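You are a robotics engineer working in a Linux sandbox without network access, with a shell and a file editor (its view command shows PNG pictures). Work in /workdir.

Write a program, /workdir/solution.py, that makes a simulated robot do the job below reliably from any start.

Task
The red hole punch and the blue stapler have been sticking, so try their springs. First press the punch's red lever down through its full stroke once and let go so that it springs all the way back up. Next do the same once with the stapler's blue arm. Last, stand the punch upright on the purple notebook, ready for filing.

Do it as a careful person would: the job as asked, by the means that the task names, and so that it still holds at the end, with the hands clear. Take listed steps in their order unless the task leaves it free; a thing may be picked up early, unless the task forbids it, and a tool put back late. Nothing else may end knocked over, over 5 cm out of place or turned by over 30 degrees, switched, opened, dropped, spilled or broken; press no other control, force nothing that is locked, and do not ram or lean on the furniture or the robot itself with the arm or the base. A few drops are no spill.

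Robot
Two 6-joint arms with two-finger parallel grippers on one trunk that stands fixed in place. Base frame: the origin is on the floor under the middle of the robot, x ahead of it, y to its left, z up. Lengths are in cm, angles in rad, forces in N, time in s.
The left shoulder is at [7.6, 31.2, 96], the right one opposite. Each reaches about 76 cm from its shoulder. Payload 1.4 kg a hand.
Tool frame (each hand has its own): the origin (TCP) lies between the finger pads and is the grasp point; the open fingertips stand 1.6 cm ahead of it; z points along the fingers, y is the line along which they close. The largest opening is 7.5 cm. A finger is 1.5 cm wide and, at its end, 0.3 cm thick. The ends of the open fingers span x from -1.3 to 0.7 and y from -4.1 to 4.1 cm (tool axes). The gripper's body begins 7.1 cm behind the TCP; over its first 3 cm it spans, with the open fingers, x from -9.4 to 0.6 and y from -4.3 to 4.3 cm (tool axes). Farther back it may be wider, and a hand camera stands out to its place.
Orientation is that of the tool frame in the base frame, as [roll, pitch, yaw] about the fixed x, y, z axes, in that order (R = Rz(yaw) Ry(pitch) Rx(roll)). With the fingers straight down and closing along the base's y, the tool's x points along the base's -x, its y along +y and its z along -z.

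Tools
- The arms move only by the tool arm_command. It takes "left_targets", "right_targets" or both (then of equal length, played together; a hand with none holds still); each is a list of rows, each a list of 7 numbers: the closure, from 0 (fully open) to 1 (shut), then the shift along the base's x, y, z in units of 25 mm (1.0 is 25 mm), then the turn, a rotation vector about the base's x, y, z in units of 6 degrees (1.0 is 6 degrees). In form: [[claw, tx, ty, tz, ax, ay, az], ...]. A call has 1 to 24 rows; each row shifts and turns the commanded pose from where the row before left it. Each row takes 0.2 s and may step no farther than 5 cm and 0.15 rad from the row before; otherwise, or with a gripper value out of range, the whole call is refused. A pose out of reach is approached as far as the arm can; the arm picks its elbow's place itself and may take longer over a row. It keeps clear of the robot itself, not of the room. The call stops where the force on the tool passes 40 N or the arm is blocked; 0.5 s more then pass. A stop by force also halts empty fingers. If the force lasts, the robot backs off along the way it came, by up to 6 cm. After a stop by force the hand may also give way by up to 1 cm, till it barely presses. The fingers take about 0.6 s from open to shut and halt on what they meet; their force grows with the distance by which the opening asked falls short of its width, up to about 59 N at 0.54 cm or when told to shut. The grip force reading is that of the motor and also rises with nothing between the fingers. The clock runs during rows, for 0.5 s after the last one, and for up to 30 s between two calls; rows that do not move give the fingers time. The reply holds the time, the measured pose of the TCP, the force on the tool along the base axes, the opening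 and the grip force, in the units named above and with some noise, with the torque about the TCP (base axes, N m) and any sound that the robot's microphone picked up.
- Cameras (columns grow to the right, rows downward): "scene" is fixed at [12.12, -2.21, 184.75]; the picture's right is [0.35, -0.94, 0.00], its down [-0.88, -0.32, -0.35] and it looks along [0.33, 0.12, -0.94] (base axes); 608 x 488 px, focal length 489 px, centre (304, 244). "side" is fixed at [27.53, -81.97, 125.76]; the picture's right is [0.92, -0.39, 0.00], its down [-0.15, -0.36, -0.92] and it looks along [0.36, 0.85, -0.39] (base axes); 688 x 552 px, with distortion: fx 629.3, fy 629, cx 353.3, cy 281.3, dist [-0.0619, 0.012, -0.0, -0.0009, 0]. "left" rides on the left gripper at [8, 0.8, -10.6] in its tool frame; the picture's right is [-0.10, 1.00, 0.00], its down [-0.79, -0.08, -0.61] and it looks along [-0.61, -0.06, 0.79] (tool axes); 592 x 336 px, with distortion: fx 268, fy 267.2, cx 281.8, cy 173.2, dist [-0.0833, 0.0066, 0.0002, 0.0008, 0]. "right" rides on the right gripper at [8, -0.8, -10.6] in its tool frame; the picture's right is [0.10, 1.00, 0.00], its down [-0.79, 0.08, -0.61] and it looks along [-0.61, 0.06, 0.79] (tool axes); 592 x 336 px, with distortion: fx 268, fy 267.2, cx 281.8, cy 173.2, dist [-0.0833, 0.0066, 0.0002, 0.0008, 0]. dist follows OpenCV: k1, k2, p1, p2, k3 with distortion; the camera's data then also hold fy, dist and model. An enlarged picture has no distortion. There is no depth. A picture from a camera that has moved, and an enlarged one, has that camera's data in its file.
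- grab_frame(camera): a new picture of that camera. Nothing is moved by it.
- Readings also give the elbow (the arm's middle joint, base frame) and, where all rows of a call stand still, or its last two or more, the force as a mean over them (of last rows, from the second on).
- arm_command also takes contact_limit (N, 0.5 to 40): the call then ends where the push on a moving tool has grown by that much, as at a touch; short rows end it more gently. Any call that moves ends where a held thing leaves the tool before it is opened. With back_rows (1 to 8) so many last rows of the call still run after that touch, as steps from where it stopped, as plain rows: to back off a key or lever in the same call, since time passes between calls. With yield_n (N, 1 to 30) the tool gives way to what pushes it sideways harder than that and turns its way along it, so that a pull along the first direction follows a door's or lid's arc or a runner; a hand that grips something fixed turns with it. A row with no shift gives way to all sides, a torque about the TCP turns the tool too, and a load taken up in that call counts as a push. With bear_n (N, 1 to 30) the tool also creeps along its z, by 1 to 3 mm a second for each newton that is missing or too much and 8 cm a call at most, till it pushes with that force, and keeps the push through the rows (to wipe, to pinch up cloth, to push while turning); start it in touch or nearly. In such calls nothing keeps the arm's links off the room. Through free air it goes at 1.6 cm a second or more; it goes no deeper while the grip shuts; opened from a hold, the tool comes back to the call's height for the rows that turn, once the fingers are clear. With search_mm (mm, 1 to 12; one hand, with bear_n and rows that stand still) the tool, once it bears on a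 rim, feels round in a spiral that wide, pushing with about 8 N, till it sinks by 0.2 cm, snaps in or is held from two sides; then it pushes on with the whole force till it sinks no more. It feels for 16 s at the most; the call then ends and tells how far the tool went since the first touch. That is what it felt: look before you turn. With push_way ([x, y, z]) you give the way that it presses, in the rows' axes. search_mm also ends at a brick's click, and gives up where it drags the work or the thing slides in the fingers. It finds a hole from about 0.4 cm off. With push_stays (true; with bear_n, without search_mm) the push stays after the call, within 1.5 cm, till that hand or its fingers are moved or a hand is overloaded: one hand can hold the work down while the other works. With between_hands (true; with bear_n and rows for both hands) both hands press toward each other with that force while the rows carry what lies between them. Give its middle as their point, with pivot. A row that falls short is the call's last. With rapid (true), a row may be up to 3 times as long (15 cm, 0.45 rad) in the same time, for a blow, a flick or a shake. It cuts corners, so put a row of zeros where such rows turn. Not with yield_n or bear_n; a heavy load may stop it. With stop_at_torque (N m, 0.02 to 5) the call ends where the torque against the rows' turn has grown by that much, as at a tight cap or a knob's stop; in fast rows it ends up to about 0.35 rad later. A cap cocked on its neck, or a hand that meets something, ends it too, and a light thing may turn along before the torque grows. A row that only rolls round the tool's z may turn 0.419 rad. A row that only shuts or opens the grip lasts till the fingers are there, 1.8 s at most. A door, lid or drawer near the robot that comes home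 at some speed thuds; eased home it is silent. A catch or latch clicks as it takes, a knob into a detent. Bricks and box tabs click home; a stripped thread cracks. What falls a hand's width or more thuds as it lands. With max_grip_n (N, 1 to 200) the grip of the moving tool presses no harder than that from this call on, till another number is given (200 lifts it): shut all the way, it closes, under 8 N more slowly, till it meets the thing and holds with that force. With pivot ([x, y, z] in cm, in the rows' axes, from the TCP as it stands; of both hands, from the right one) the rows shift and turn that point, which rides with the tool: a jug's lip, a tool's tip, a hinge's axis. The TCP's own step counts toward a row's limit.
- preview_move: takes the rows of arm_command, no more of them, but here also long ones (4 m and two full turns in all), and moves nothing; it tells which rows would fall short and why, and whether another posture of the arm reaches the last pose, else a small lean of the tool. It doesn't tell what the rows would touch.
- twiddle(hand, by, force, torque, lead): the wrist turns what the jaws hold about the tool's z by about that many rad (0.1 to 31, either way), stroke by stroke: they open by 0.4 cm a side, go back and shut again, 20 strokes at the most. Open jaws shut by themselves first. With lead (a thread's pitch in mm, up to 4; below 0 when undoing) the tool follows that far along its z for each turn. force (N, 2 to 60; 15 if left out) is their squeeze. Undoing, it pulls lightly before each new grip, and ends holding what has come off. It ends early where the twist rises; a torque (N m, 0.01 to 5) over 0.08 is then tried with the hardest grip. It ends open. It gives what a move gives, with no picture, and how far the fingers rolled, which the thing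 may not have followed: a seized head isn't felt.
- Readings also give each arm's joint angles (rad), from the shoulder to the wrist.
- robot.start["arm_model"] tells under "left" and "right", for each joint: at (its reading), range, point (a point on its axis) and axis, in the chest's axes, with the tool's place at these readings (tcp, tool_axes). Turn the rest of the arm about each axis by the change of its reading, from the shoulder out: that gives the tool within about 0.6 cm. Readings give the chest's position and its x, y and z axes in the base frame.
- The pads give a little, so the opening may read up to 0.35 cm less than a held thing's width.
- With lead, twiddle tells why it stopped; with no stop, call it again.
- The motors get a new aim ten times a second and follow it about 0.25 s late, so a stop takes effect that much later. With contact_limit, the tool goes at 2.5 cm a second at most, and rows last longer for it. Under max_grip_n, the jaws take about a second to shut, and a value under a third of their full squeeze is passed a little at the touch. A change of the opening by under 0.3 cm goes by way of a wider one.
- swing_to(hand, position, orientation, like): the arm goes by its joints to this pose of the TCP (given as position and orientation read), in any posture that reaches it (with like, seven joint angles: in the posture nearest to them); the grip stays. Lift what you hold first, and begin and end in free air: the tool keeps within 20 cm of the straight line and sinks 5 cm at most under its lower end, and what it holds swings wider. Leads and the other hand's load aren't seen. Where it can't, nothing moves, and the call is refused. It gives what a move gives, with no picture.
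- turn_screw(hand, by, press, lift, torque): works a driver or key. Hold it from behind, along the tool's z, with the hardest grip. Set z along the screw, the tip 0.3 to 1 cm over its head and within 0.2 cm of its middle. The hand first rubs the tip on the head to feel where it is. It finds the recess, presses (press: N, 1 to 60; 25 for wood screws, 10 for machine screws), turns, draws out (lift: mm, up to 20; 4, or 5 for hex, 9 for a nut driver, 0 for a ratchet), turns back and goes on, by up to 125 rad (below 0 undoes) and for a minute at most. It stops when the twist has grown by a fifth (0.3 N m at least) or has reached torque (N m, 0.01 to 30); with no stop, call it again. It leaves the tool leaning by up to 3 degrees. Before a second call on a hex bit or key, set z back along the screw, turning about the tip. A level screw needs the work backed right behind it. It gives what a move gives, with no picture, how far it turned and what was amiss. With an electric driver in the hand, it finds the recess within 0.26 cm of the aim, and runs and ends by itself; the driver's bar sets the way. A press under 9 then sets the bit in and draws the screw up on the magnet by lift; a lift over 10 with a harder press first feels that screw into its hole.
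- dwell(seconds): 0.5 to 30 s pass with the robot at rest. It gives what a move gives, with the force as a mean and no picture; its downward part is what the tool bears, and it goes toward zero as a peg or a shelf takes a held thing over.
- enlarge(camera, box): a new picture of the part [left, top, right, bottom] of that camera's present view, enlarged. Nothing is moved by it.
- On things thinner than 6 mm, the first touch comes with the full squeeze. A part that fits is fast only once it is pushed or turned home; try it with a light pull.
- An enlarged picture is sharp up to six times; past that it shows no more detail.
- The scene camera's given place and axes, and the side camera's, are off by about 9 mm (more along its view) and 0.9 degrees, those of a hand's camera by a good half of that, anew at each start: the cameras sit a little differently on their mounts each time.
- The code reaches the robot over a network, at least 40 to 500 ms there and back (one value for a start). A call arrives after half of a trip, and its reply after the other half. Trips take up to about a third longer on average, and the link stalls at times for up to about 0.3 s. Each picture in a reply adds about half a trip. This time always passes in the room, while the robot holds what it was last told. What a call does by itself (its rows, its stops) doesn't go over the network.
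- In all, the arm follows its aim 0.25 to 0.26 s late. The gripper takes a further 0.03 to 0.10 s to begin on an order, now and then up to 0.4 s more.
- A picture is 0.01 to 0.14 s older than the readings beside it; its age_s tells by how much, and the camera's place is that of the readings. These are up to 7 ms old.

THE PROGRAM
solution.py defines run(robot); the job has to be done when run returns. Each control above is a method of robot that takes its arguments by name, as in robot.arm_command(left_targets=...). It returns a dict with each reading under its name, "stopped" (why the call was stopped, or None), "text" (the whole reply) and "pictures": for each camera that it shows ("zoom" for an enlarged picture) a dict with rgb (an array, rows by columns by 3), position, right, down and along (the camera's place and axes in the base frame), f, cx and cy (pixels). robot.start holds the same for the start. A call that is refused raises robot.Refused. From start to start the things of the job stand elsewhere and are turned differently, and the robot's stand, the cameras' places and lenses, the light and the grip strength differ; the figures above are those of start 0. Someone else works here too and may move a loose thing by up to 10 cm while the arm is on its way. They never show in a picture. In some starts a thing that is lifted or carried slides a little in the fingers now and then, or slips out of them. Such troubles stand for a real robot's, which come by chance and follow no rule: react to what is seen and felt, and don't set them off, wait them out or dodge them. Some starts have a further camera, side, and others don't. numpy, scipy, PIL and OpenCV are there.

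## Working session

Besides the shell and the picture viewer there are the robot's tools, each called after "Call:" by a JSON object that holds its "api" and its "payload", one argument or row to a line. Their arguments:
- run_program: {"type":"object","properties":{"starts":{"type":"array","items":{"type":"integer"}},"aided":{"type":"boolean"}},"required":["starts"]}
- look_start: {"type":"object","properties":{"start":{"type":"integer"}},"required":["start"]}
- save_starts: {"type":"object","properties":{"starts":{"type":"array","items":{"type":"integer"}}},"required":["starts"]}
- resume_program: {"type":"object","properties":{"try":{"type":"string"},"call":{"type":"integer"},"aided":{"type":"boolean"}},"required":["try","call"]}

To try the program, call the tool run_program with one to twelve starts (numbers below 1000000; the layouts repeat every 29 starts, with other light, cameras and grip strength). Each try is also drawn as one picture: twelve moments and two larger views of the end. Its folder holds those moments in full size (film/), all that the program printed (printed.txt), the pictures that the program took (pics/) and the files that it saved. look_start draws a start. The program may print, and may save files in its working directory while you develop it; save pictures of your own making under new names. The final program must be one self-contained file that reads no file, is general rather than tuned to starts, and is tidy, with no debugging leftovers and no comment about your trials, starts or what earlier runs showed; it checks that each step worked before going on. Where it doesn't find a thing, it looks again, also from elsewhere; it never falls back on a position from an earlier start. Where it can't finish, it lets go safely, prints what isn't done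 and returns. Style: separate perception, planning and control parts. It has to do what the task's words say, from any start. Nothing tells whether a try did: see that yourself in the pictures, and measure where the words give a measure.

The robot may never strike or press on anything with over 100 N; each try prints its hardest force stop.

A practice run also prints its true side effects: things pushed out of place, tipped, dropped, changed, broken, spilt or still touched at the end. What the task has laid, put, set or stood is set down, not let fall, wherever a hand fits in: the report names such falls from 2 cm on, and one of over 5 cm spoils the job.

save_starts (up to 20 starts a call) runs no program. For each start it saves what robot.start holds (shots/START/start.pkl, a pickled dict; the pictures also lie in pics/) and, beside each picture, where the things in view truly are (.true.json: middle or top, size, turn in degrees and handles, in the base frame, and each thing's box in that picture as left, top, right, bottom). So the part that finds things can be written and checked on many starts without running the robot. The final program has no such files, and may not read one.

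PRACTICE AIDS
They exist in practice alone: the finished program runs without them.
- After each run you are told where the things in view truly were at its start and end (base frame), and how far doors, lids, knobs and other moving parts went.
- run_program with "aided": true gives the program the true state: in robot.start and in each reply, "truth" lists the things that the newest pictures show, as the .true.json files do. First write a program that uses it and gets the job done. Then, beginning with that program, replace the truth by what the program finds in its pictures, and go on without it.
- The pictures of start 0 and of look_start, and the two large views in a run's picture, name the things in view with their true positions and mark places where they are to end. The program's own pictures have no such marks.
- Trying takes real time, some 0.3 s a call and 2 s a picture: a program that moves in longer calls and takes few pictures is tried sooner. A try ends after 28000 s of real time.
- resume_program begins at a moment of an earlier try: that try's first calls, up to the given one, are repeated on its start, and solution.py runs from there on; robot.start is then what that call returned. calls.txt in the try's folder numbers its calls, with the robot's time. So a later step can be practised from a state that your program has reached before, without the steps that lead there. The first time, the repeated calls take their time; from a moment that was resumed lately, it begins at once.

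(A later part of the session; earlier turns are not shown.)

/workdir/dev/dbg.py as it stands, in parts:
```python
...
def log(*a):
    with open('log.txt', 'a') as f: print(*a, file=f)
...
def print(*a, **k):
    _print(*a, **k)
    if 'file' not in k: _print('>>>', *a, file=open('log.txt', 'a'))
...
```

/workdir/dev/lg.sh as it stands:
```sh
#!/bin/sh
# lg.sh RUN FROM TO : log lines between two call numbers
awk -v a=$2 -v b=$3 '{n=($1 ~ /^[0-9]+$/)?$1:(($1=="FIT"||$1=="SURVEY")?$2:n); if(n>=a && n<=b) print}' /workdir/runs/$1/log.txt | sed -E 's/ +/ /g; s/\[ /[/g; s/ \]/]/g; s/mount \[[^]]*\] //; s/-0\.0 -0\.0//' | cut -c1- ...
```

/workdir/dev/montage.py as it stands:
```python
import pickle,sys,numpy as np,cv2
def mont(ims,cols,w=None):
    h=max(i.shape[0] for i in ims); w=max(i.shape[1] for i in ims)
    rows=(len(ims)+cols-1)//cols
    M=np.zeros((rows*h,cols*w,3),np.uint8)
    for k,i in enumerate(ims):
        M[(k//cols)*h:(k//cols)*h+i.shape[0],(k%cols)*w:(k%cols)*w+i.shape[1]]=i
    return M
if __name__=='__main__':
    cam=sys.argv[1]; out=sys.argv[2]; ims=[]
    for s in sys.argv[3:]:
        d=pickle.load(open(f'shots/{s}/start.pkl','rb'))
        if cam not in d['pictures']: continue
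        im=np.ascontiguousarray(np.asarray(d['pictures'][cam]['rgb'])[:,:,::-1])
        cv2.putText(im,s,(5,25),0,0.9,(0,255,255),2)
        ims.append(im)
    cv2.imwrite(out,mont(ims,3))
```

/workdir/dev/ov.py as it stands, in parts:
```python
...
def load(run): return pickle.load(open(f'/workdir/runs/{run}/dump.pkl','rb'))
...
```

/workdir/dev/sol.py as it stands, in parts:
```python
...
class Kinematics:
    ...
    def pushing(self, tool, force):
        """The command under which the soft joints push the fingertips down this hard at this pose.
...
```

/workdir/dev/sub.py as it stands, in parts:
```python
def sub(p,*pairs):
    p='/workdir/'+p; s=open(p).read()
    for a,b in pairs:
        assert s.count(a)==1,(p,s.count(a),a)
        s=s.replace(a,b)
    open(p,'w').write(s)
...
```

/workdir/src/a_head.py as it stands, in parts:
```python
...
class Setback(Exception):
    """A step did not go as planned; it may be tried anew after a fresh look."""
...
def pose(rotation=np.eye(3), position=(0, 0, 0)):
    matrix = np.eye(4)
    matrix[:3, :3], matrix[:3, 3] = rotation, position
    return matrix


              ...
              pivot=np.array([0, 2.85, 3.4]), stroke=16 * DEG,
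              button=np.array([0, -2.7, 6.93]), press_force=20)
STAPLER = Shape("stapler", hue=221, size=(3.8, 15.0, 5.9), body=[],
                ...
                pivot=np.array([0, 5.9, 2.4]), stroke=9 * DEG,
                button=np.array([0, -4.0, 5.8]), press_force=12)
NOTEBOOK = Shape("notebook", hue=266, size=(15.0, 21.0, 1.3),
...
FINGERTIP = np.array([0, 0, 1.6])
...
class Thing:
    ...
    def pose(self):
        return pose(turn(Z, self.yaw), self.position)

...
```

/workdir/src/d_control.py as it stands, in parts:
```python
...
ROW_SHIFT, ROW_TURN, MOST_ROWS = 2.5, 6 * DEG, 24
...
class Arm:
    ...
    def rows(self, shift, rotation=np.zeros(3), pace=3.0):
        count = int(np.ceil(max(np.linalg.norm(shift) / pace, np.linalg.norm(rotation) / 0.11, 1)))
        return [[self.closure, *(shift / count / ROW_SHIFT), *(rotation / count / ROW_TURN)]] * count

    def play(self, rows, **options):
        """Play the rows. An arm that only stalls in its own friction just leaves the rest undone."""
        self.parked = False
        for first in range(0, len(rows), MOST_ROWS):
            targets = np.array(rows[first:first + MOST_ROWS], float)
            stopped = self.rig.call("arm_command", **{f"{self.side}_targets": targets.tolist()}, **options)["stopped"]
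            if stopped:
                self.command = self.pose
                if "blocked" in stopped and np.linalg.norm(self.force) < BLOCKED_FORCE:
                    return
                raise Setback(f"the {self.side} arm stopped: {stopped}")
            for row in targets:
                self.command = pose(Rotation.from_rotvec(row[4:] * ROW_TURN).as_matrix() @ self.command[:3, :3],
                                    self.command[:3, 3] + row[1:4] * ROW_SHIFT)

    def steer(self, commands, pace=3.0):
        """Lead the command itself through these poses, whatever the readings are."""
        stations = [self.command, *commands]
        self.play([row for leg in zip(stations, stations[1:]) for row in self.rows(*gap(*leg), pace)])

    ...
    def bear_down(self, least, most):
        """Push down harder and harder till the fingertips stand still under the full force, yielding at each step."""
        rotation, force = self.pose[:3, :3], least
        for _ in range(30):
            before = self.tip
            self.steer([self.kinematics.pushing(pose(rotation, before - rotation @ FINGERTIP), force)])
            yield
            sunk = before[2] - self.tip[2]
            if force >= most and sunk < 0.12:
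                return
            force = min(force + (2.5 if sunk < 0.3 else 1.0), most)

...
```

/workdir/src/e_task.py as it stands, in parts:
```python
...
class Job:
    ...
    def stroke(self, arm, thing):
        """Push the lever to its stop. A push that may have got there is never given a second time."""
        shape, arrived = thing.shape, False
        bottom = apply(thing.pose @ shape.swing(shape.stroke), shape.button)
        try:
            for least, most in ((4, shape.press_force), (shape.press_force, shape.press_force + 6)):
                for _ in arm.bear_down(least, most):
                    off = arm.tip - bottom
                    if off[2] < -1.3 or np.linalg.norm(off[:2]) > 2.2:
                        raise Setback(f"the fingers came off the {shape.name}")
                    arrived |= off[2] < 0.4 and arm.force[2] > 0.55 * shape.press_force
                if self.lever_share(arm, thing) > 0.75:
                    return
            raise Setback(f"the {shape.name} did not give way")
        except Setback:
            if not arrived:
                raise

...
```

```bash
cd /workdir && cat dev/sub.py && python3 - <<'EOF'
import sys; sys.path.insert(0,'dev')
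from sub import *
sub('src/d_control.py',
('''        """Play the rows. An arm that only stalls in its own friction just leaves the rest undone."""''',
 '''        """Play the rows, and tell whether all were played: an arm that stalls under little force leaves the rest."""'''),
('''                    return
                raise Setback(f"the {self.side} arm stopped: {stopped}")
''','''                    return False
                raise Setback(f"the {self.side} arm stopped: {stopped}")
'''),
('''row[1:4] * ROW_SHIFT)

''','''row[1:4] * ROW_SHIFT)
        return True

'''),
('''        stations = [self.command, *commands]
        self.play(''','''        stations = [self.command, *commands]
        return self.play('''),
('''            self.steer([self.kinematics.pushing(pose(rotation, before - rotation @ FINGERTIP), force)])
            yield
''','''            if not self.steer([self.kinematics.pushing(pose(rotation, before - rotation @ FINGERTIP), force)]):
                raise Setback(f"the {self.side} arm stalled in its push")
            yield
'''))
sub('src/a_head.py',('press_force=20','press_force=18'),('press_force=12','press_force=11'))
sub('src/e_task.py',('0.55 * shape.press_force','0.6 * shape.press_force'))
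EOF
cat > dev/sum.py <<'EOF'
"""sum.py RUN... : short account of aided runs"""
import sys,re,pickle,glob
for pat in sys.argv[1:]:
  for d in sorted(glob.glob(f'/workdir/runs/{pat}*'),key=lambda s:int(s.split('start')[1])):
    L=open(d+'/log.txt').read().splitlines(); out=[]; prev=[0,0]; peak=[None,None]; tilt=0; fz=[0,0]
    for l in L:
        if l.startswith('PLAN'): out.append(re.sub(r'\s+',' ',l[5:]).replace('slope ','s').replace('y_z ',''))
        elif l.startswith('>>>'): out.append(l[:110])
        elif l.startswith('Trace'): out.append('CRASH')
        m=re.match(r'\s+(\d+) [lr] .* F \[\s*(\S+)\s+(\S+)\s+(\S+)\s*\] w .* t(\d+)(?: \(.*?\))? *(\S*) *(\S*)(.*)',l)
        if m:
            try: a=[float(m[6]),float(m[7])]
            except ValueError: a=[0,0]
            for k,full in enumerate((16,9)):
                if a[k]>0.3*full:
                    if peak[k] is None or a[k]>peak[k][0]: peak[k]=(a[k],float(m[4]),m[1])
                    fz[k]=max(fz[k],float(m[4]))
                elif peak[k]: out.append(f"{'PS'[k]}{peak[k][0]}@{peak[k][1]}N/{fz[k]}#{peak[k][2]}"); peak[k]=None; fz[k]=0
            t=int(m[5])
            if t>=12: tilt=max(tilt,t)
            elif tilt: out.append(f'tilt{tilt}#{m[1]}'); tilt=0
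            if 'block' in l: out.append(f'BLOCK#{m[1]}')
    print(d.split('/')[-1],' | '.join(out))
EOF
python3 dev/sum.py 014; sh dev/build.sh dev/dbg.py
```

```text
def sub(p,*pairs):
    p='/workdir/'+p; s=open(p).read()
    for a,b in pairs:
        assert s.count(a)==1,(p,s.count(a),a)
        s=s.replace(a,b)
    open(p,'w').write(s)
def between(p,a,b,new):
    p='/workdir/'+p; s=open(p).read(); i=s.index(a); j=s.index(b,i) if b else len(s)
    open(p,'w').write(s[:i]+new+s[j:])
014_start2 left s55 -0.57 | P16.0@13.6N/18.6#23 | BLOCK#26 | BLOCK#28 | left s55 0.00 | S9.0@4.5N/11.9#48 | left d90/m45/n slide [57.21 27.02 80.02] yaw -165 h 0.0 | >>> Trying again: the left arm stopped: stopped in row 10 (left hand): the held thing left the tool; the comma | left d105/m45/u slide [58.21 24.67 80.02] yaw -165 h 0.0 | P5.3@1.6N/1.8#90 | tilt14#93 | left d44/m0/n final [ 64.77 -22.59 81.27] yaw -170 h 13.8 | >>> Done.
```

Call:
{"api": "run_program", "payload": {
  "starts": [0,1,3,5,6,7],
  "aided": true
}}

```text
start 0: the program ran to its end; ended at 63 s after 43 calls; force stops 0; side effects: none; picture: runs/015_start0/film.png
truly, at the start (base frame, cm): hole punch lever middle [55.7, 20.6, 85.8], turned to -0.0 degrees (shut 0.0, open 16.0); stapler arm middle [59.1, 5.0, 84.1], turned to -0.0 degrees (shut 0.0, open 9.0); hole punch middle [56.6, 20.1, 81.9], turned -120.0 degrees; notebook middle [63.3, -27.9, 80.6], turned 0.0 degrees; mug middle [60.7, -8.0, 84.7], turned 150.0 degrees
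truly, at the end (base frame, cm): hole punch lever middle [55.6, 23.5, 85.8], turned to -0.0 degrees (shut 0.0, open 16.0); stapler arm middle [59.1, 5.0, 84.1], turned to -0.0 degrees (shut 0.0, open 9.0); hole punch middle [56.5, 23.1, 81.9], turned -117.0 degrees; notebook middle [63.3, -27.9, 80.6], turned 0.0 degrees; sponge middle [58.7, -45.0, 81.6]
truly, parts that move: hole punch lever turns from 0 (shut) to 16 (open) degrees: -0 at the start, -0 to -0 on the way, -0 at the end; stapler arm turns from 0 (shut) to 9 (open) degrees: -0 at the start, -0 to -0 on the way, -0 at the end; top sideboard drawer slides from 0 (shut) to 308 (open) mm: 0 at the start, 0 to 0 on the way, 0 at the end
Trying again: the hole punch has been moved
Trying again: the hole punch is not to be seen where it was
Trying again: the hole punch is not to be seen where it was
Trying again: the hole punch is not to be seen where it was
Trying again: the hole punch is not to be seen where it was
Not done (the hole punch is not to be seen where it was): press the punch's lever; press the stapler's arm; stand the punch on the notebook

start 1: the program ran to its end; ended at 173 s after 134 calls; force stops 0; side effects: none; picture: runs/015_start1/film.png
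truly, at the start (base frame, cm): hole punch lever middle [62.8, 20.5, 85.8], turned to -0.0 degrees (shut 0.0, open 16.0); stapler arm middle [59.1, 10.0, 84.1], turned to -0.0 degrees (shut 0.0, open 9.0); hole punch middle [62.6, 21.5, 81.9], turned 10.0 degrees; notebook middle [60.7, -21.8, 80.6], turned 174.0 degrees; sponge middle [58.7, -40.0, 81.6]; mug middle [60.7, -3.0, 84.7], turned 150.0 degrees; spray bottle middle [76.7, -38.0, 93.5], turned -90.0 degrees; stapler middle [59.0, 10.0, 81.6], turned 0.0 degrees; spray bottle trigger middle [76.7, -34.3, 102.5], turned to -0.0 degrees (shut 0.0, open 20.0); tumbler middle [78.7, -10.0, 84.6], turned 0.0 degrees
truly, at the end (base frame, cm): hole punch lever middle [60.0, -22.2, 87.1], turned to -0.0 degrees (shut 0.0, open 16.0); stapler arm middle [59.1, 10.0, 84.1], turned to -0.0 degrees (shut 0.0, open 9.0); hole punch middle [61.0, -21.8, 83.2], turned -71.0 degrees; notebook middle [60.7, -21.8, 80.6], turned 174.0 degrees; sponge middle [58.7, -40.0, 81.6]
truly, parts that move: hole punch lever turns from 0 (shut) to 16 (open) degrees: -0 at the start, -0 to 16 on the way, -0 at the end; stapler arm turns from 0 (shut) to 9 (open) degrees: -0 at the start, -0 to 9 on the way, -0 at the end; spray bottle trigger turns from 0 (shut) to 20 (open) degrees: -0 at the start, -0 to -0 on the way, -0 at the end; top sideboard drawer slides from 0 (shut) to 308 (open) mm: 0 at the start, 0 to 0 on the way, 0 at the end
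Trying again: the left arm stopped: stopped in row 6 (left hand): the held thing left the tool; the commanded pose is now the measured one
Trying again: the left arm stopped: stopped in row 12 (left hand): the held thing left the tool; the commanded pose is now the measured one
Done.

start 3: the program ran to its end; ended at 183 s after 145 calls; force stops 0; side effects: none; picture: runs/015_start3/film.png
truly, at the start (base frame, cm): hole punch lever middle [52.8, 27.8, 85.8], turned to -0.0 degrees (shut 0.0, open 16.0); stapler arm middle [59.1, 10.0, 84.1], turned to -0.0 degrees (shut 0.0, open 9.0); hole punch middle [53.4, 26.9, 81.9], turned -147.0 degrees; notebook middle [57.3, -21.0, 80.6], turned 101.0 degrees; sponge middle [58.7, -40.0, 81.6]; mug middle [60.7, -3.0, 84.7], turned 150.0 degrees; spray bottle middle [76.7, -38.0, 93.5], turned -90.0 degrees; tumbler middle [78.7, -10.0, 84.6], turned 0.0 degrees
truly, at the end (base frame, cm): hole punch lever middle [54.6, -10.0, 86.6], turned to -0.0 degrees (shut 0.0, open 16.0); stapler arm middle [59.1, 10.0, 84.1], turned to -0.0 degrees (shut 0.0, open 9.0); hole punch middle [54.3, -11.5, 82.9], turned 157.0 degrees; notebook middle [57.3, -21.0, 80.6], turned 101.0 degrees; sponge middle [58.7, -40.0, 81.6]
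truly, parts that move: hole punch lever turns from 0 (shut) to 16 (open) degrees: -0 at the start, -0 to 16 on the way, -0 at the end; stapler arm turns from 0 (shut) to 9 (open) degrees: -0 at the start, -0 to 9 on the way, -0 at the end; top sideboard drawer slides from 0 (shut) to 308 (open) mm: 0 at the start, 0 to 0 on the way, 0 at the end; spray bottle trigger turns from 0 (shut) to 20 (open) degrees: -0 at the start, -0 to -0 on the way, -0 at the end
Trying again: the hole punch is not to be seen where it was
Trying again: the hole punch is not to be seen where it was
Trying again: swing_to was refused: it found no way there; nothing moved
Trying again: the hole punch is not to be seen where it was
Trying again: the hole punch is not to be seen where it was
Not done (the hole punch is not to be seen where it was): stand the punch on the notebook

start 5: the program ran to its end; ended at 111 s after 93 calls; force stops 0; side effects: none; picture: runs/015_start5/film.png
truly, at the start (base frame, cm): hole punch lever middle [61.0, 32.4, 85.8], turned to -0.0 degrees (shut 0.0, open 16.0); stapler arm middle [64.1, 15.0, 84.1], turned to -0.0 degrees (shut 0.0, open 9.0); hole punch middle [61.5, 31.5, 81.9], turned -152.0 degrees; notebook middle [61.0, -16.8, 80.6], turned -79.0 degrees; sponge middle [63.7, -35.0, 81.6]; mug middle [65.7, 2.0, 84.7], turned 150.0 degrees; spray bottle middle [81.7, -33.0, 93.5], turned -90.0 degrees; stapler middle [64.0, 15.0, 81.6], turned 0.0 degrees; spray bottle trigger middle [81.7, -29.3, 102.5], turned to -0.0 degrees (shut 0.0, open 20.0)
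truly, at the end (base frame, cm): hole punch lever middle [61.7, -15.7, 87.1], turned to -0.0 degrees (shut 0.0, open 16.0); stapler arm middle [64.1, 15.0, 84.1], turned to -0.0 degrees (shut 0.0, open 9.0); hole punch middle [61.5, -16.8, 83.2], turned 169.0 degrees; notebook middle [61.0, -16.8, 80.6], turned -79.0 degrees
truly, parts that move: hole punch lever turns from 0 (shut) to 16 (open) degrees: -0 at the start, -0 to 16 on the way, -0 at the end; stapler arm turns from 0 (shut) to 9 (open) degrees: -0 at the start, -0 to 9 on the way, -0 at the end; spray bottle trigger turns from 0 (shut) to 20 (open) degrees: -0 at the start, -0 to -0 on the way, -0 at the end; top sideboard drawer slides from 0 (shut) to 308 (open) mm: 0 at the start, 0 to 0 on the way, 0 at the end
Done.

start 6: the program ran to its end; ended at 147 s after 94 calls; force stops 0; side effects: none; picture: runs/015_start6/film.png
truly, at the start (base frame, cm): hole punch lever middle [52.0, 18.6, 85.8], turned to -0.0 degrees (shut 0.0, open 16.0); stapler arm middle [59.1, 5.0, 84.1], turned to -0.0 degrees (shut 0.0, open 9.0); hole punch middle [52.0, 19.6, 81.9], turned -1.0 degrees; notebook middle [59.6, -24.7, 80.6], turned 85.0 degrees; sponge middle [58.7, -45.0, 81.6]; mug middle [60.7, -8.0, 84.7], turned 150.0 degrees; blank sheet of paper middle [66.7, 46.0, 80.4], its own corners [[51.9, 35.5, 80.4], [81.5, 35.5, 80.4], [81.5, 56.5, 80.4], [51.9, 56.5, 80.4]], 100% lying open; paper tray middle [66.7, 46.0, 83.2], turned -90.0 degrees; stapler middle [59.0, 5.0, 81.6], turned 0.0 degrees; top sideboard drawer middle [61.1, 15.0, 63.0], slid to 0.0 (shut 0.0, open 30.8); spray bottle middle [76.7, -43.0, 93.5], turned -90.0 degrees; spray bottle trigger middle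 [76.7, -39.3, 102.5], turned to -0.0 degrees (shut 0.0, open 20.0); pencil pot middle [79.7, 22.0, 84.9], turned 0.0 degrees; tumbler middle [78.7, -15.0, 84.6], turned 0.0 degrees
truly, at the end (base frame, cm): hole punch lever middle [57.1, -25.0, 87.1], turned to -0.0 degrees (shut 0.0, open 16.0); stapler arm middle [59.1, 5.0, 84.1], turned to -0.0 degrees (shut 0.0, open 9.0); hole punch middle [58.1, -24.9, 83.2], turned -81.0 degrees; notebook middle [59.6, -24.7, 80.6], turned 85.0 degrees; sponge middle [58.7, -45.0, 81.6]
truly, parts that move: hole punch lever turns from 0 (shut) to 16 (open) degrees: -0 at the start, -0 to 16 on the way, -0 at the end; stapler arm turns from 0 (shut) to 9 (open) degrees: -0 at the start, -0 to 9 on the way, -0 at the end; top sideboard drawer slides from 0 (shut) to 308 (open) mm: 0 at the start, 0 to 0 on the way, 0 at the end; spray bottle trigger turns from 0 (shut) to 20 (open) degrees: -0 at the start, -0 to -0 on the way, -0 at the end
Done.

start 7: the program ran to its end; ended at 228 s after 131 calls; force stops 0; side effects: none; picture: runs/015_start7/film.png
truly, at the start (base frame, cm): hole punch lever middle [68.3, 25.0, 85.8], turned to -0.0 degrees (shut 0.0, open 16.0); stapler arm middle [64.1, 5.0, 84.1], turned to -0.0 degrees (shut 0.0, open 9.0); hole punch middle [69.2, 24.6, 81.9], turned -115.0 degrees; notebook middle [66.0, -27.0, 80.6], turned 0.0 degrees; sponge middle [63.7, -45.0, 81.6]; mug middle [65.7, -8.0, 84.7], turned 150.0 degrees; spray bottle middle [81.7, -43.0, 93.5], turned -90.0 degrees; stapler middle [64.0, 5.0, 81.6], turned 0.0 degrees
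truly, at the end (base frame, cm): hole punch lever middle [65.7, -26.6, 87.1], turned to -0.0 degrees (shut 0.0, open 16.0); stapler arm middle [64.2, 5.0, 84.1], turned to -0.0 degrees (shut 0.0, open 9.0); hole punch middle [66.7, -26.9, 83.2], turned -109.0 degrees; notebook middle [66.0, -27.0, 80.6], turned 0.0 degrees
truly, parts that move: hole punch lever turns from 0 (shut) to 16 (open) degrees: -0 at the start, -0 to 16 on the way, -0 at the end; stapler arm turns from 0 (shut) to 9 (open) degrees: -0 at the start, -0 to 9 on the way, -0 at the end; spray bottle trigger turns from 0 (shut) to 20 (open) degrees: -0 at the start, -0 to -0 on the way, -0 at the end; top sideboard drawer slides from 0 (shut) to 308 (open) mm: 0 at the start, 0 to 0 on the way, 0 at the end
Trying again: the hole punch is not to be seen where it was
Done.
```

```bash
cd /workdir; python3 dev/sum.py 015; sh dev/lg.sh 015_start0 0 50 200 | grep "FIT\|SURVEY\|PLAN\|>>>\|swing" | head -30
```

```text
015_start0 left s65 0.00 | >>> Trying again: the hole punch has been moved | left s70 0.00 | >>> Trying again: the hole punch is not to be seen where it was | left s70 0.00 | >>> Trying again: the hole punch is not to be seen where it was | left s70 0.00 | >>> Trying again: the hole punch is not to be seen where it was | left s70 0.00 | >>> Trying again: the hole punch is not to be seen where it was | left s70 0.00 | >>> Not done (the hole punch is not to be seen where it was): press the punch's lever; press the stapler's arm
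015_start1 left s60 -0.50 | P16.0@16.7N/17.3#24 | left s65 0.00 | S9.0@4.4N/10.5#47 | left d-105/m35/n slide [55.18 22.34 80.02] yaw -30 h 0.0 | >>> Trying again: the left arm stopped: stopped in row 6 (left hand): the held thing left the tool; the comman | left d-90/m35/n slide [56.1 23.26 80.03] yaw -30 h 0.0 | >>> Trying again: the left arm stopped: stopped in row 12 (left hand): the held thing left the tool; the comma | right d-44/m0/u final [ 60.02 -20.91 81.32] yaw -70 h 13.8 | >>> Done.
015_start3 left s75 0.00 | P16.0@11.6N/17.2#22 | left s65 0.00 | S9.0@7.3N/12.7#45 | left d44/m10/n final [ 56.9 -21.11 81.28] yaw 180 h 13.8 | tilt13#67 | BLOCK#76 | tilt25#82 | left d44/m0/u final [ 55.17 -21.17 81.28] yaw -170 h 13.8 | >>> Trying again: the hole punch is not to be seen where it was | left d44/m0/u final [ 55.15 -21.16 81.28] yaw -170 h 13.8 | >>> Trying again: the hole punch is not to be seen where it was | >>> Trying again: swing_to was refused: it found no way there; nothing moved | left d44/m0/u final [ 55.17 -21.14 81.28] yaw -170 h 13.8 | >>> Trying again: the hole punch is not to be seen where it was | left d44/m0/u final [ 55.21 -20.44 81.28] yaw -170 h 13.8 | >>> Trying again: the hole punch is not to be seen where it was | left d44/m0/u final [ 55.18 -19.75 81.28] yaw -170 h 13.8 | >>> Not done (the hole punch is not to be seen where it was): stand the punch on the notebook
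015_start5 left s60 0.00 | P16.0@16.0N/17.5#22 | left s60 0.00 | S9.0@7.3N/11.2#46 | left d59/m10/n final [ 61.1 -16.2 81.27] yaw 170 h 13.8 | tilt14#71 | >>> Done.
015_start6 left s70 0.00 | P16.0@17.1N/18.1#25 | left s60 0.00 | S9.0@7.7N/9.6#48 | right d-29/m10/n final [ 59.26 -23.92 81.26] yaw -80 h 13.8 | >>> Done.
015_start7 left s60 0.50 | >>> Trying again: the hole punch is not to be seen where it was | left s60 -0.50 | P16.0@15.6N/18.3#40 | left s60 0.50 | S9.0@5.3N/12.6#63 | left d15/m35/u slide [60.26 17.03 80.02] yaw -90 h 0.0 | tilt13#87 | right d15/m0/n final [ 66.15 -26.74 81.29] yaw -110 h 13.8 | tilt14#104 | >>> Done.
 1 l swing -> [22.07 52.17 100.] F [2.8 4.6 3.4] w 7.5 sl75 P[56.6, 20.1, 81.9] y-120 t0  
 2 r swing -> [22.05 -52.13 99.95] F [1.8 -1.3 1.4] w 7.5 sl75 P[56.6, 20.1, 81.9] y-120 t0  
SURVEY 4 hole punch [58.77 22.52 80.02] y-121 m0.94; stapler [61.18 7.13 80.] y-90 m0.96; notebook [65.29 -25.78 79.97] y180 m0.97; off [0. 0. 0.] front [0.01 48.42]
PLAN left slope 65 y_z 0.00
 5 l swing -> [48.9 23.42 95.27] F [-2.4 -0.2 -0.4] w 7.5 sl65 P[56.6, 20.1, 81.9] y-120 t0  
FIT 6 hole punch [57.05 20.17 79.21] yaw -119.7 ang -0.0 skew [-1.08 -2.02 1.58] m 0.97 c 41 d [-1.72 -2.35 -0.81] ERR [0.45 0.07 -0.79] 0.3
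FIT 9 hole punch [56.78 20.18 79.35] yaw -120.5 ang -0.0 skew [-0.56 -1.59 1.96] m 0.97 c 44 d [-0.27 0.01 0.14] ERR [0.18 0.08 -0.65] -0.5
FIT 14 hole punch [56.92 23.08 79.29] yaw -118.5 ang 0.0 skew [-0.82 -1.7 0.62] m 0.95 c 68 d [0.14 2.9 -0.06] ERR [0.42 -0.02 -0.71] -1.5
>>> Trying again: the hole punch has been moved
 17 l swing -> [22.28 52.46 100.02] F [2.9 3.3 1.7] w 0.0 sl74 P[56.5, 23.1, 81.9] y-117 t0  
SURVEY 20 hole punch [56.99 23.21 80.02] y-118 m0.94; stapler [59.44 4.77 80.] y-90 m0.96; notebook [63.57 -28.05 79.97] y180 m0.98; off [-1.72 -2.35 0.] front [0.01 48.4]
PLAN left slope 70 y_z 0.00
 21 l swing -> [48.16 24.07 95.99] F [-7.9 1.3 -1.9] w 7.47 sl70 P[56.5, 23.1, 81.9] y-117 t0  
FIT 22 hole punch [63.35 20.41 79.48] yaw -118.2 ang 0.0 skew [-5.12 -12.61 1.73] m 0.55 c 87 d [6.36 -2.8 -0.54] ERR [6.85 -2.69 -0.52] -1.2
>>> Trying again: the hole punch is not to be seen where it was
 23 l swing -> [22.25 52.38 100.01] F [1.6 2.2 1.] w 7.47 sl75 P[56.5, 23.1, 81.9] y-117 t0  
SURVEY 25 hole punch [56.99 23.21 80.02] y-118 m0.94; stapler [59.44 4.78 80.] y-90 m0.96; notebook [63.57 -28.1 79.97] y180 m0.98; off [-1.72 -2.35 0.] front [0.01 48.4]
PLAN left slope 70 y_z 0.00
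 26 l swing -> [47.99 24.07 95.99] F [-1.2 0.1 0.5] w 7.47 sl70 P[56.5, 23.1, 81.9] y-117 t0  
FIT 27 hole punch [63.35 20.24 79.39] yaw -117.9 ang 0.0 skew [-5.32 -12.25 1.5] m 0.53 c 86 d [6.35 -2.97 -0.64] ERR [6.85 -2.86 -0.61] -0.9
>>> Trying again: the hole punch is not to be seen where it was
 28 l swing -> [22.31 52.35 99.93] F [0.2 0.5 0.2] w 7.47 sl74 P[56.5, 23.1, 81.9] y-117 t0  
SURVEY 30 hole punch [56.99 23.21 80.02] y-117 m0.94; stapler [59.44 4.77 80.] y-90 m0.95; notebook [63.56 -28.06 79.97] y-0 m0.98; off [-1.72 -2.35 0.] front [0.01 48.4]
PLAN left slope 70 y_z 0.00
 31 l swing -> [48.13 23.96 95.94] F [-6.2 0.8 -1.7] w 7.47 sl70 P[56.5, 23.1, 81.9] y-117 t0  
FIT 32 hole punch [63.34 20.05 79.41] yaw -118.4 ang 0.0 skew [-5.33 -12.44 1.14] m 0.54 c 86 d [6.34 -3.16 -0.61] ERR [6.84 -3.05 -0.59] -1.4
>>> Trying again: the hole punch is not to be seen where it was
 33 l swing -> [22.21 52.39 99.97] F [3.5 3.4 1.5] w 7.47 sl74 P[56.5, 23.1, 81.9] y-117 t0  
SURVEY 35 hole punch [56.99 23.2 80.02] y-117 m0.94; stapler [59.44 4.78 80.] y-90 m0.96; notebook [63.56 -28.06 79.97] y-0 m0.98; off [-1.72 -2.35 0.] front [0.01 48.4]
PLAN left slope 70 y_z 0.00
```

View /workdir/runs/015_start0/film.png

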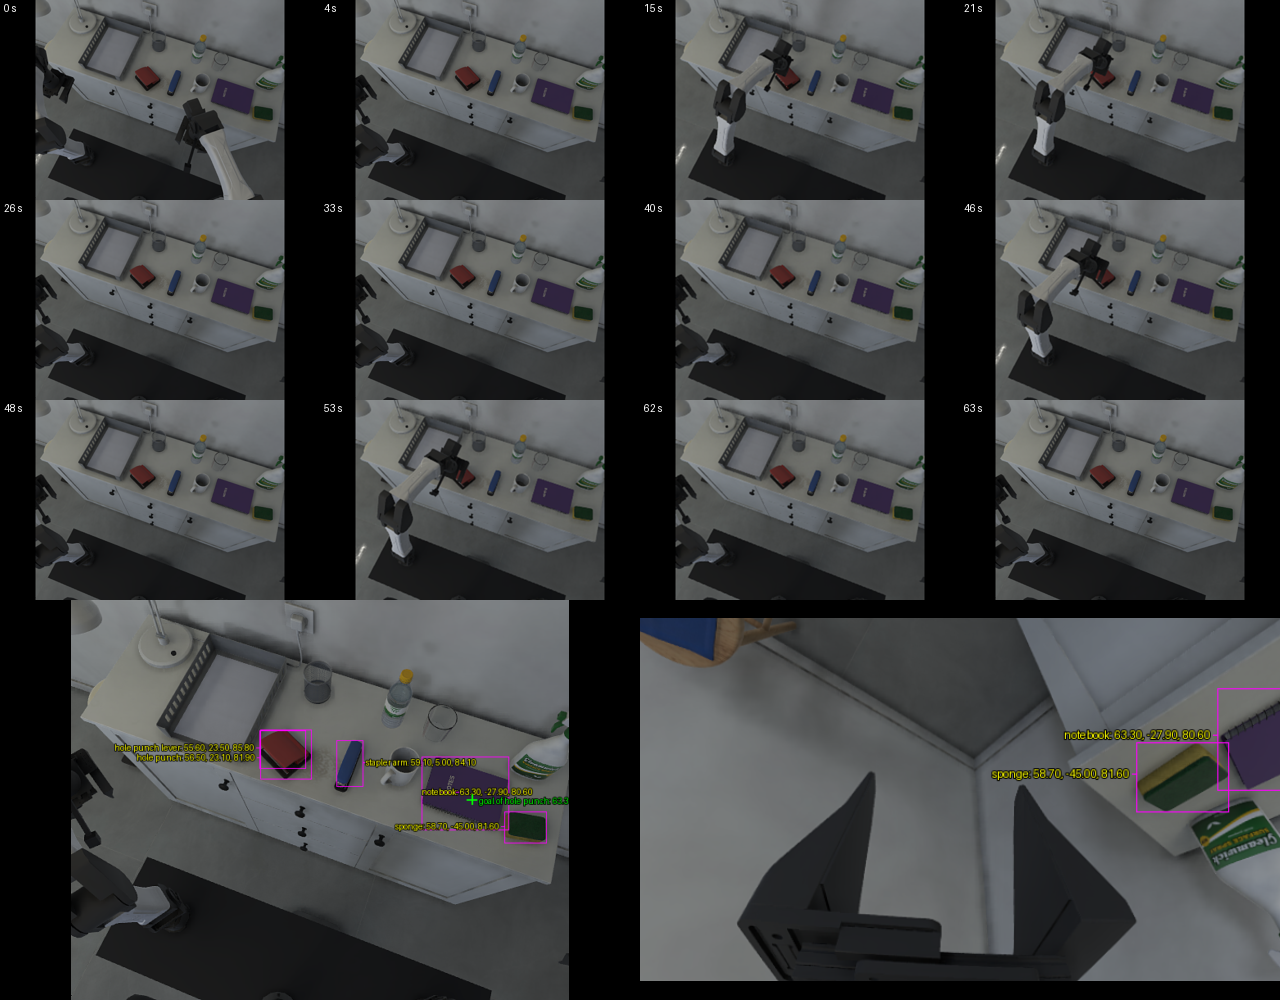

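```bash
cd /workdir && cat dev/ov.py; python3 dev/ov.py 015_start0:6,22; sh dev/lg.sh 015_start3 56 110 190
```

```text
"""ov.py RUN [n...] : overlays of the hand-camera fits (refit with the current code if REFIT=1)"""
import sys,pickle,os; sys.path.insert(0,'/workdir/dev')
from sol import *
from montage import mont
np.set_printoptions(precision=2,suppress=True,linewidth=200)
SH={s.name:s for s in THINGS}
def load(run): return pickle.load(open(f'/workdir/runs/{run}/dump.pkl','rb'))
def overlay(v,f,tag,ol=None):
    im=(255*np.clip(v.rgb,0,1)**.7)[:,:,::-1].astype(np.uint8).copy()
    im[v.hidden]=im[v.hidden]*.7+np.array([60,0,0])
    if f is not None:
        cam=v.skewed(f.skew)
        for pieces,col in ((f.shape.coloured(f.angle),(0,255,0)),(f.shape.black,(255,255,0))):
            m=v.draw([apply(f.pose,p) for p in pieces],cam)
            cv2.drawContours(im,cv2.findContours(m.astype(np.uint8),cv2.RETR_LIST,cv2.CHAIN_APPROX_NONE)[0],-1,col,1)
    if ol is not None:
        for p in ol.coloured.astype(int): cv2.circle(im,tuple(p.tolist()),1,(0,255,255),-1)
        for p in ol.black.astype(int): cv2.circle(im,tuple(p.tolist()),1,(255,0,255),-1)
    cv2.putText(im,tag,(3,14),0,.5,(0,255,255),1); return im
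if __name__=='__main__':
    ims=[]
    for arg in sys.argv[1:]:
        run,ns=arg.split(':'); D=load(run)
        for n in map(int,ns.split(',')):
            v=View(*D['views'][n]); fs=[f for f in D['fits'] if f['n']==n]
            if not fs: ims.append(overlay(v,None,f'{run} {n}')); continue
            r=fs[-1]; sh=SH[r['name']]; g=Thing(sh,*r['guess']); ol=Outline(v,sh,g.position)
            f=ol.fit(g,r['spread']) if os.environ.get('REFIT') else Thing(sh,*r['found'])
            ims.append(overlay(v,f,f'{run} {n} ang {f.angle/DEG:.1f}',ol))
    cv2.imwrite('/workdir/dev/m1.png',mont(ims,min(len(ims),2 if len(ims)<5 else 3)))
SURVEY 56 hole punch [53.84 26.87 80.01] y-148 m0.98; stapler [59.18 9.69 80.] y-91 m0.97; notebook [56.9 -21.11 79.98] y100 m0.98; off [0.58 -1.25 0.] front [0.01 45.96]
PLAN left d44/m10/n final [56.9 -21.11 81.28] yaw 180 h 13.8
 57 l swing -> [43.28 29.48 96.88] F [4.4 0.9 -0.6] w 7.49 sl19 P[53.4, 26.9, 81.9] y-147 t0  
FIT 58 hole punch [53.22 27.08 80.61] yaw -146.2 ang -0.0 skew [-0.8 4.23 -0.15] m 0.96 c 57 d [-0.62 0.21 0.6] ERR [-0.18 0.18 0.61] 0.8
 59 l [0. 0. 0.] -> [43.08 29.35 96.71] F [2.3 1.1 -0.1] w 4.2 sl19 P[53.4, 26.9, 81.9] y-147 t0  
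 60 l [-0.75 -0.19 -8.25] -> [42.33 29.23 88.78] F [0. -0.2 -0.2] w 4.2 sl14 P[53.4, 26.9, 81.9] y-147 t0  
FIT 61 hole punch [53.35 26.86 80.96] yaw -145.4 ang -0.0 skew [-0.98 3.2 -0.] m 0.90 c 51 d [0.13 -0.22 0.36] ERR [-0.05 -0.04 0.96] 1.6
 62 l [2.73 -0.9 -0.4] -> [44.99 28.34 88.57] F [-3.2 -0.4 3.5] w 4.2 sl16 P[53.4, 26.9, 81.9] y-147 t0  
FIT 63 hole punch [53.36 26.83 81.] yaw -145.4 ang -0.0 skew [-0.59 3.05 0.15] m 0.91 c 39 d [0.01 -0.03 0.04] ERR [-0.04 -0.07 1.] 1.6
 64 l [3.78 -0.67 -0.75] -> [48.6 27.46 87.82] F [-2.8 1. 2.1] w 4.2 sl16 P[53.4, 26.9, 81.9] y-147 t0  
 65 l [0. 0. 0.] -> [49.15 27.39 88.8] F [-1.5 0.4 1.] w 0.91 sl14 P[53.6, 26.8, 82.6] y-146 t6 (far_down 2 side 5)  
 66 l [0. 0. 5.08] -> [47.99 27.45 90.22] F [1.7 0.8 -6.3] w 0.91 sl21 P[51.5, 26.9, 83.5] y-144 t13 (far_down 7 side 11)  
 67 l [0.78 0.22 10.24] -> [48.7 27.73 98.39] F [0.8 -1.3 -7.6] w 0.91 sl10 P[53.3, 26.7, 92.0] y-147 t3 (far_down -0 side 3)  
 68 l [0.07 -0.06 2.07] -> [48.99 27.74 100.17] F [0.3 -1.5 -3.] w 0.91 sl7 P[54.0, 26.7, 94.1] y-147 t2 (far_down -3 side 1)  
 69 l [1.06 -8.92 0.29] -> [50.09 18.86 101.33] F [-5.4 0.4 -4.3] w 0.91 sl5 P[55.0, 17.4, 95.3] y-156 t2 (far_down -3 side -2)  
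 70 l [0.77 -9.15 -0.87] -> [50.84 9.88 100.3] F [-4.4 3.3 -3.6] w 0.91 sl7 P[55.5, 8.3, 93.9] y-163 t1 (far_down -0 side -1)  
 71 l [0.89 -9.31 0.16] -> [51.84 0.72 100.08] F [-6.6 3.2 -4.4] w 0.91 sl7 P[56.4, -1.0, 93.4] y-169 t2 (far_down 1 side -1)  
 72 l [0.8 -9.32 0.38] -> [52.7 -8.56 100.08] F [-6.2 4.1 -2.9] w 0.91 sl8 P[57.0, -10.6, 93.2] y-175 t2 (far_down 2 side -1)  
 73 l [0.9 -9.25 0.38] -> [53.96 -17.7 100.22] F [-9. 9.2 -2.7] w 0.91 sl7 P[58.0, -20.1, 93.0] y178 t2 (far_down 2 side 0)  
FIT 74 hole punch [57.43 -20.96 93.93] yaw -177.8 ang -0.0 skew [0.06 3.17 2.36] m 0.91 c 36 d [0.16 0.04 0.39] ERR [-0.57 -0.86 2.93] 4.2
FIT 74 notebook [56.14 -21.35 82.2] yaw 101.4 ang 0.0 skew [3.37 3.81 0.02] m 1.00 c 3 d [-0.75 -0.25 2.22] ERR [-1.16 -0.35 2.2] 0.4
 75 l [-1.15 -0.26 -5.43] -> [52.77 -18.14 94.96] F [4.2 -3. -2.4] w 0.91 sl5 P[57.0, -20.6, 87.8] y178 t1 (far_down -1 side -1)  
 76 l [0. 0. -0.8] -> [52.32 -17.73 91.11] F [0.6 -0.1 -0.6] w 0.91 sl11 P[56.0, -19.8, 83.8] y178 t5 (far_down 3 side 3)  : the arm was blocked; the commanded pose is now the measured 
 77 l [0. 0. -0.8] -> [52.38 -17.75 90.97] F [0.1 0.5 0.2] w 0.91 sl10 P[56.2, -19.9, 83.7] y178 t4 (far_down 2 side 2)  
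 78 l [0.06 -0.02 -0.14] -> [52.48 -17.77 90.8] F [-1.2 1.5 0.4] w 0.91 sl10 P[56.3, -20.0, 83.6] y178 t3 (far_down 2 side 2)  
 79 l [0. 0. 0.] -> [52.62 -17.91 91.77] F [-1. 0.7 -0.4] w 4.23 sl7 P[56.4, -19.9, 83.2] y177 t0  
 80 l [-4.4 4.32 3.4] -> [48.08 -13.69 92.66] F [6.5 -6.7 -6.8] w 4.23 sl8 P[52.8, -15.9, 83.5] y-172 t4 (far_down 5 side 0)  
 81 l [0. 0. 3.84] -> [48.06 -13.53 96.34] F [-1.1 0.7 -5.6] w 4.23 sl7 P[52.2, -15.5, 85.7] y-176 t25 (far_down 24 side 7)  
 82 l swing -> [22.12 52.14 99.8] F [2.5 2.5 0.8] w 4.23 sl75 P[54.3, -11.5, 82.9] y157 t8 (far_down -7 side -5)  
 83 l [0. 0. 0.] -> [22.13 52.07 99.8] F [0.8 0.9 -0.5] w 7.49 sl75 P[54.3, -11.5, 82.9] y157 t8 (far_down -7 side -5)  
SURVEY 85 hole punch [53.65 -11.55 80.02] y156 m0.93; stapler [58.91 9.87 80.] y-91 m0.97; notebook [56.64 -20.9 79.98] y100 m0.98; off [0.31 -1.07 0.] front [0.01 46.04]
PLAN left d44/m0/u final [55.17 -21.17 81.28] yaw -170 h 13.8
 86 l swing -> [49.72 -1.26 97.45] F [1.3 -0.9 1.1] w 7.49 sl8 P[54.3, -11.5, 82.9] y157 t8 (far_down -7 side -5)  
FIT 87 hole punch [53.63 -10.08 81.09] yaw 157.7 ang 0.0 skew [10.32 4.48 0.94] m 0.92 c 39 d [-0.02 1.47 1.08] ERR [-0.67 1.42 1.19] 0.7
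 88 l [0. 0. 0.] -> [49.57 -1.28 97.09] F [0.5 -0.9 1.2] w 4.2 sl9 P[54.3, -11.5, 82.9] y157 t8 (far_down -7 side -5)  
 89 l [-0.3 1.39 -8.28] -> [49.15 -0.14 89.59] F [-2.8 1.4 5.5] w 4.2 sl0 P[54.3, -11.5, 82.9] y157 t8 (far_down -7 side -5)  
 90 l [0.12 0.25 -0.78] -> [49.26 -0.14 89.52] F [-2.8 1.3 3.1] w 4.2 sl0 P[54.3, -11.5, 82.9] y157 t8 (far_down -7 side -5)  
FIT 91 hole punch [53.9 -10.55 81.26] yaw 158.2 ang 0.0 skew [10.67 3.77 0.9] m 0.75 c 44 d [0.27 -0.47 0.17] ERR [-0.4 0.95 1.36] 1.2
 92 l [1.28 -2.69 -0.97] -> [50.85 -2.71 88.8] F [-3.1 3.4 4.7] w 4.2 sl-2 P[54.3, -11.5, 82.9] y157 t8 (far_down -7 side -5)  
 93 l [-0.31 -0.12 -0.25] -> [50.71 -2.94 88.73] F [0.8 0. 1.5] w 4.2 sl-2 P[54.3, -11.5, 82.9] y157 t8 (far_down -7 side -5)  
FIT 94 hole punch [53.73 -10.67 82.01] yaw 158.7 ang -0.0 skew [8.85 4.25 0.89] m 0.52 c 76 d [-0.17 -0.13 0.74] ERR [-0.57 0.83 2.11] 1.7
>>> Trying again: the hole punch is not to be seen where it was
 95 l [0. 0. 10.06] -> [50.53 -2.96 98.03] F [3.4 -1.4 -3.3] w 4.2 sl-3 P[54.3, -11.5, 82.9] y157 t8 (far_down -7 side -5)  
 96 l swing -> [21.97 51.98 99.58] F [-0.1 -0.5 -2.1] w 4.2 sl76 P[54.3, -11.5, 82.9] y157 t8 (far_down -7 side -5)  
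 97 l [0. 0. 0.] -> [21.98 51.98 99.81] F [1.4 1.5 0.5] w 7.49 sl75 P[54.3, -11.5, 82.9] y157 t8 (far_down -7 side -5)  
SURVEY 99 hole punch [53.62 -11.53 80.02] y156 m0.93; stapler [58.9 9.89 80.] y-91 m0.97; notebook [56.63 -20.89 79.98] y100 m0.98; off [0.3 -1.06 0.] front [0.01 46.04]
PLAN left d44/m0/u final [55.15 -21.16 81.28] yaw -170 h 13.8
 100 l swing -> [49.68 -1.25 97.44] F [-1.1 0.7 2.4] w 7.49 sl8 P[54.3, -11.5, 82.9] y157 t8 (far_down -7 side -5)  
FIT 101 hole punch [53.76 -10.12 81.1] yaw 157.8 ang 0.0 skew [10.17 4.17 1.46] m 0.92 c 41 d [0.14 1.41 1.08] ERR [-0.54 1.38 1.2] 0.8
 102 l [0. 0. 0.] -> [49.56 -1.33 97.29] F [0.4 -0.4 2.] w 4.2 sl9 P[54.3, -11.5, 82.9] y157 t8 (far_down -7 side -5)  
 103 l [-0.17 1.4 -8.48] -> [49.26 0.02 89.08] F [-1.7 0.1 2.6] w 4.2 sl0 P[54.3, -11.5, 82.9] y157 t8 (far_down -7 side -5)  
FIT 104 hole punch [54.05 -10.61 81.3] yaw 158.5 ang 0.0 skew [9.84 3.61 1.34] m 0.72 c 40 d [0.29 -0.49 0.2] ERR [-0.25 0.89 1.4] 1.5
 105 l [1.39 -2.93 -0.5] -> [50.66 -2.78 88.83] F [-3.1 2.2 4.5] w 4.2 sl-2 P[54.3, -11.5, 82.9] y157 t8 (far_down -7 side -5)  
FIT 106 hole punch [53.8 -10.84 81.95] yaw 159.0 ang -0.0 skew [8.22 4.35 1.45] m 0.53 c 81 d [-0.26 -0.23 0.65] ERR [-0.5 0.66 2.05] 2.0
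>>> Trying again: the hole punch is not to be seen where it was
 107 l [0. 0. 8.74] -> [50.9 -2.9 97.01] F [3.6 -1.2 -2.7] w 4.2 sl-2 P[54.3, -11.5, 82.9] y157 t8 (far_down -7 side -5)  
>>> Trying again: swing_to was refused: it found no way there; nothing moved
 109 l swing -> [22.2 52.23 99.93] F [2.6 3.9 2.] w 4.2 sl75 P[54.3, -11.5, 82.9] y157 t8 (far_down -7 side -5)  
 110 l [0. 0. 0.] -> [22.19 52.23 99.95] F [2.2 2.2 1.3] w 7.49 sl75 P[54.3, -11.5, 82.9] y157 t8 (far_down -7 side -5)  
```

View /workdir/dev/m1.png

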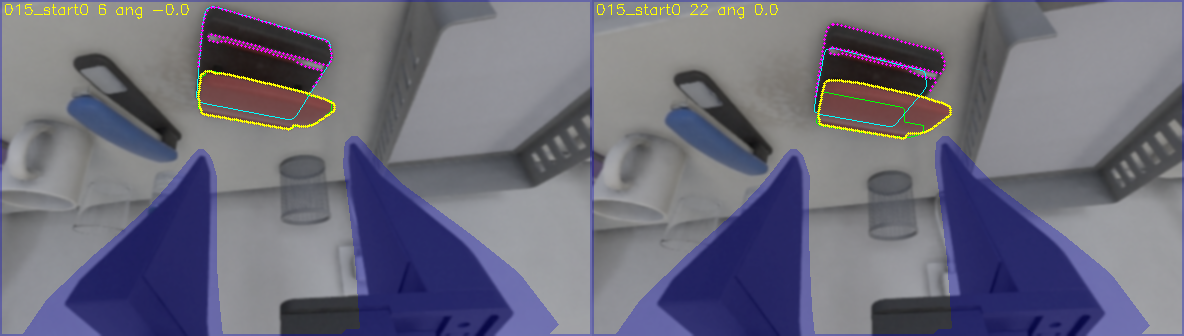

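```bash
cd /workdir && python3 dev/ov.py 015_start3:74,87,91,94 015_start7:$(grep -B1 "not to be seen" runs/015_start7/log.txt | head -1 | awk '{print $2}') 014_start2:104; grep -B3 "not to be seen" runs/015_start7/log.txt | cut -c1-200; python3 - <<'EOF'
import pickle,numpy as np
np.set_printoptions(precision=1,suppress=True,linewidth=200)
for run,ns in (('015_start3',range(72,80)),('012_start12',range(97,106))):
    D=pickle.load(open(f'/workdir/runs/{run}/dump.pkl','rb'))
    for n,c,sd,kw,r,st in D['moves']:
        if n in ns: print(run,n,np.degrees(r['joint angles']),np.array(r['position']),np.array(r['torque'])*10,(st or '')[:70])
print(np.degrees(D['start']['arm_model']['left']['range']).T)
EOF
```

```text
  15 l [-0.03  0.03 -0.8 ] -> [65.85 25.1  88.9 ] F [1.2 0.  2. ] w 0.0 sl58 P[66.0, 16.8, 81.9] y-125 t0 -0.0 -0.0 
FIT 16 hole punch [66.46 17.97 79.91] yaw -118.6 ang 0.0 skew [7.1  3.14 5.52] m 0.51 c 123 mount [-0.6   0.09  0.63] d [-2.77 -6.16 -0.19] ERR [ 0.46  1.17 -0.09] 6.4
  17 l [0.15 0.98 5.23] -> [65.82 25.82 92.26] F [ 9.1 -1.8 -1.3] w 0.0 sl58 P[66.0, 16.8, 81.9] y-125 t0 -0.0 -0.0 
>>> Trying again: the hole punch is not to be seen where it was
015_start3 72 [ 34.7  32.1   0.  105.9 -40.5  87.2  77.7] [ 52.7  -8.6 100.1] [ 0.2  0.5 -0.1] 
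015_start3 73 [ 40.4  45.9   0.   81.6 -30.   86.5  77.9] [ 54.  -17.7 100.2] [-0.3  0.1  0.8] 
015_start3 75 [ 41.5  51.4   0.   87.4 -43.3  87.6  79.3] [ 52.8 -18.1  95. ] [ 2.5  2.4 -0.3] 
015_start3 76 [ 41.5  52.9   0.   88.2 -39.8  87.4  78.6] [ 52.3 -17.7  91.1] [ 1.   1.3 -0.4] stopped in row 3 (left hand): the arm was blocked; the commanded pose 
015_start3 77 [ 41.5  53.6   0.   88.2 -41.3  87.4  78.6] [ 52.4 -17.8  91. ] [ 1.1  0.9 -0.5] 
015_start3 78 [ 41.4  54.3   0.   88.2 -42.9  87.4  78.6] [ 52.5 -17.8  90.8] [1. 1. 0.] 
015_start3 79 [ 41.5  54.3   0.   88.1 -45.2  87.5  79. ] [ 52.6 -17.9  91.8] [ 0.5  0.3 -0.2] 
012_start12 97 [ 36.4  36.4   0.  102.  -44.   93.5  80.5] [ 54.4  -9.8 100.2] [0.6 0.2 0.1] 
012_start12 98 [ 41.4  49.5   0.   78.7 -33.8  90.8  80.3] [ 55.1 -18.7 100.1] [-0.2  0.6  0.3] 
012_start12 100 [ 45.3  58.7   0.   86.8 -50.  101.8  78.6] [ 53.1 -18.8  89.7] [0.  1.5 0.7] stopped in row 5 (left hand): the arm was blocked; the commanded pose 
012_start12 101 [ 45.4  59.9   0.   86.5 -52.4 102.1  79.5] [ 53.1 -18.8  89.6] [ 0.4  1.5 -1.3] 
012_start12 102 [ 45.3  59.8   0.   86.5 -52.4 102.4  79.5] [ 53.2 -18.7  89.7] [-0.6  1.2 -0.4] 
012_start12 103 [ 45.5  59.9   0.   85.8 -52.4 103.6  79.5] [ 53.5 -18.8  90.2] [ 0.2  0.8 -0.3] 
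012_start12 104 [ 45.4  60.1   0.   85.8 -51.2 102.9  80.1] [ 53.4 -18.8  89.5] [-0.1  2.3 -0.4] stopped in row 1 (left hand): the arm was blocked; the commanded pose 
012_start12 105 [ 45.4  60.    0.   86.  -51.5 102.9  80.1] [ 53.4 -18.8  89.6] [-0.7  2.   0.1] 
[[-148.  -88.    0.    2.  -88.    2. -118.]
 [ 173.  118.    0.  175.   88.  178.  118.]]Traceback (most recent call last):
  File "/workdir/dev/ov.py", line 24, in <module>
    for n in map(int,ns.split(',')):
             ~~~^^^^^^^^^^^^^^^^^^^
ValueError: invalid literal for int() with base 10: 'l'
```

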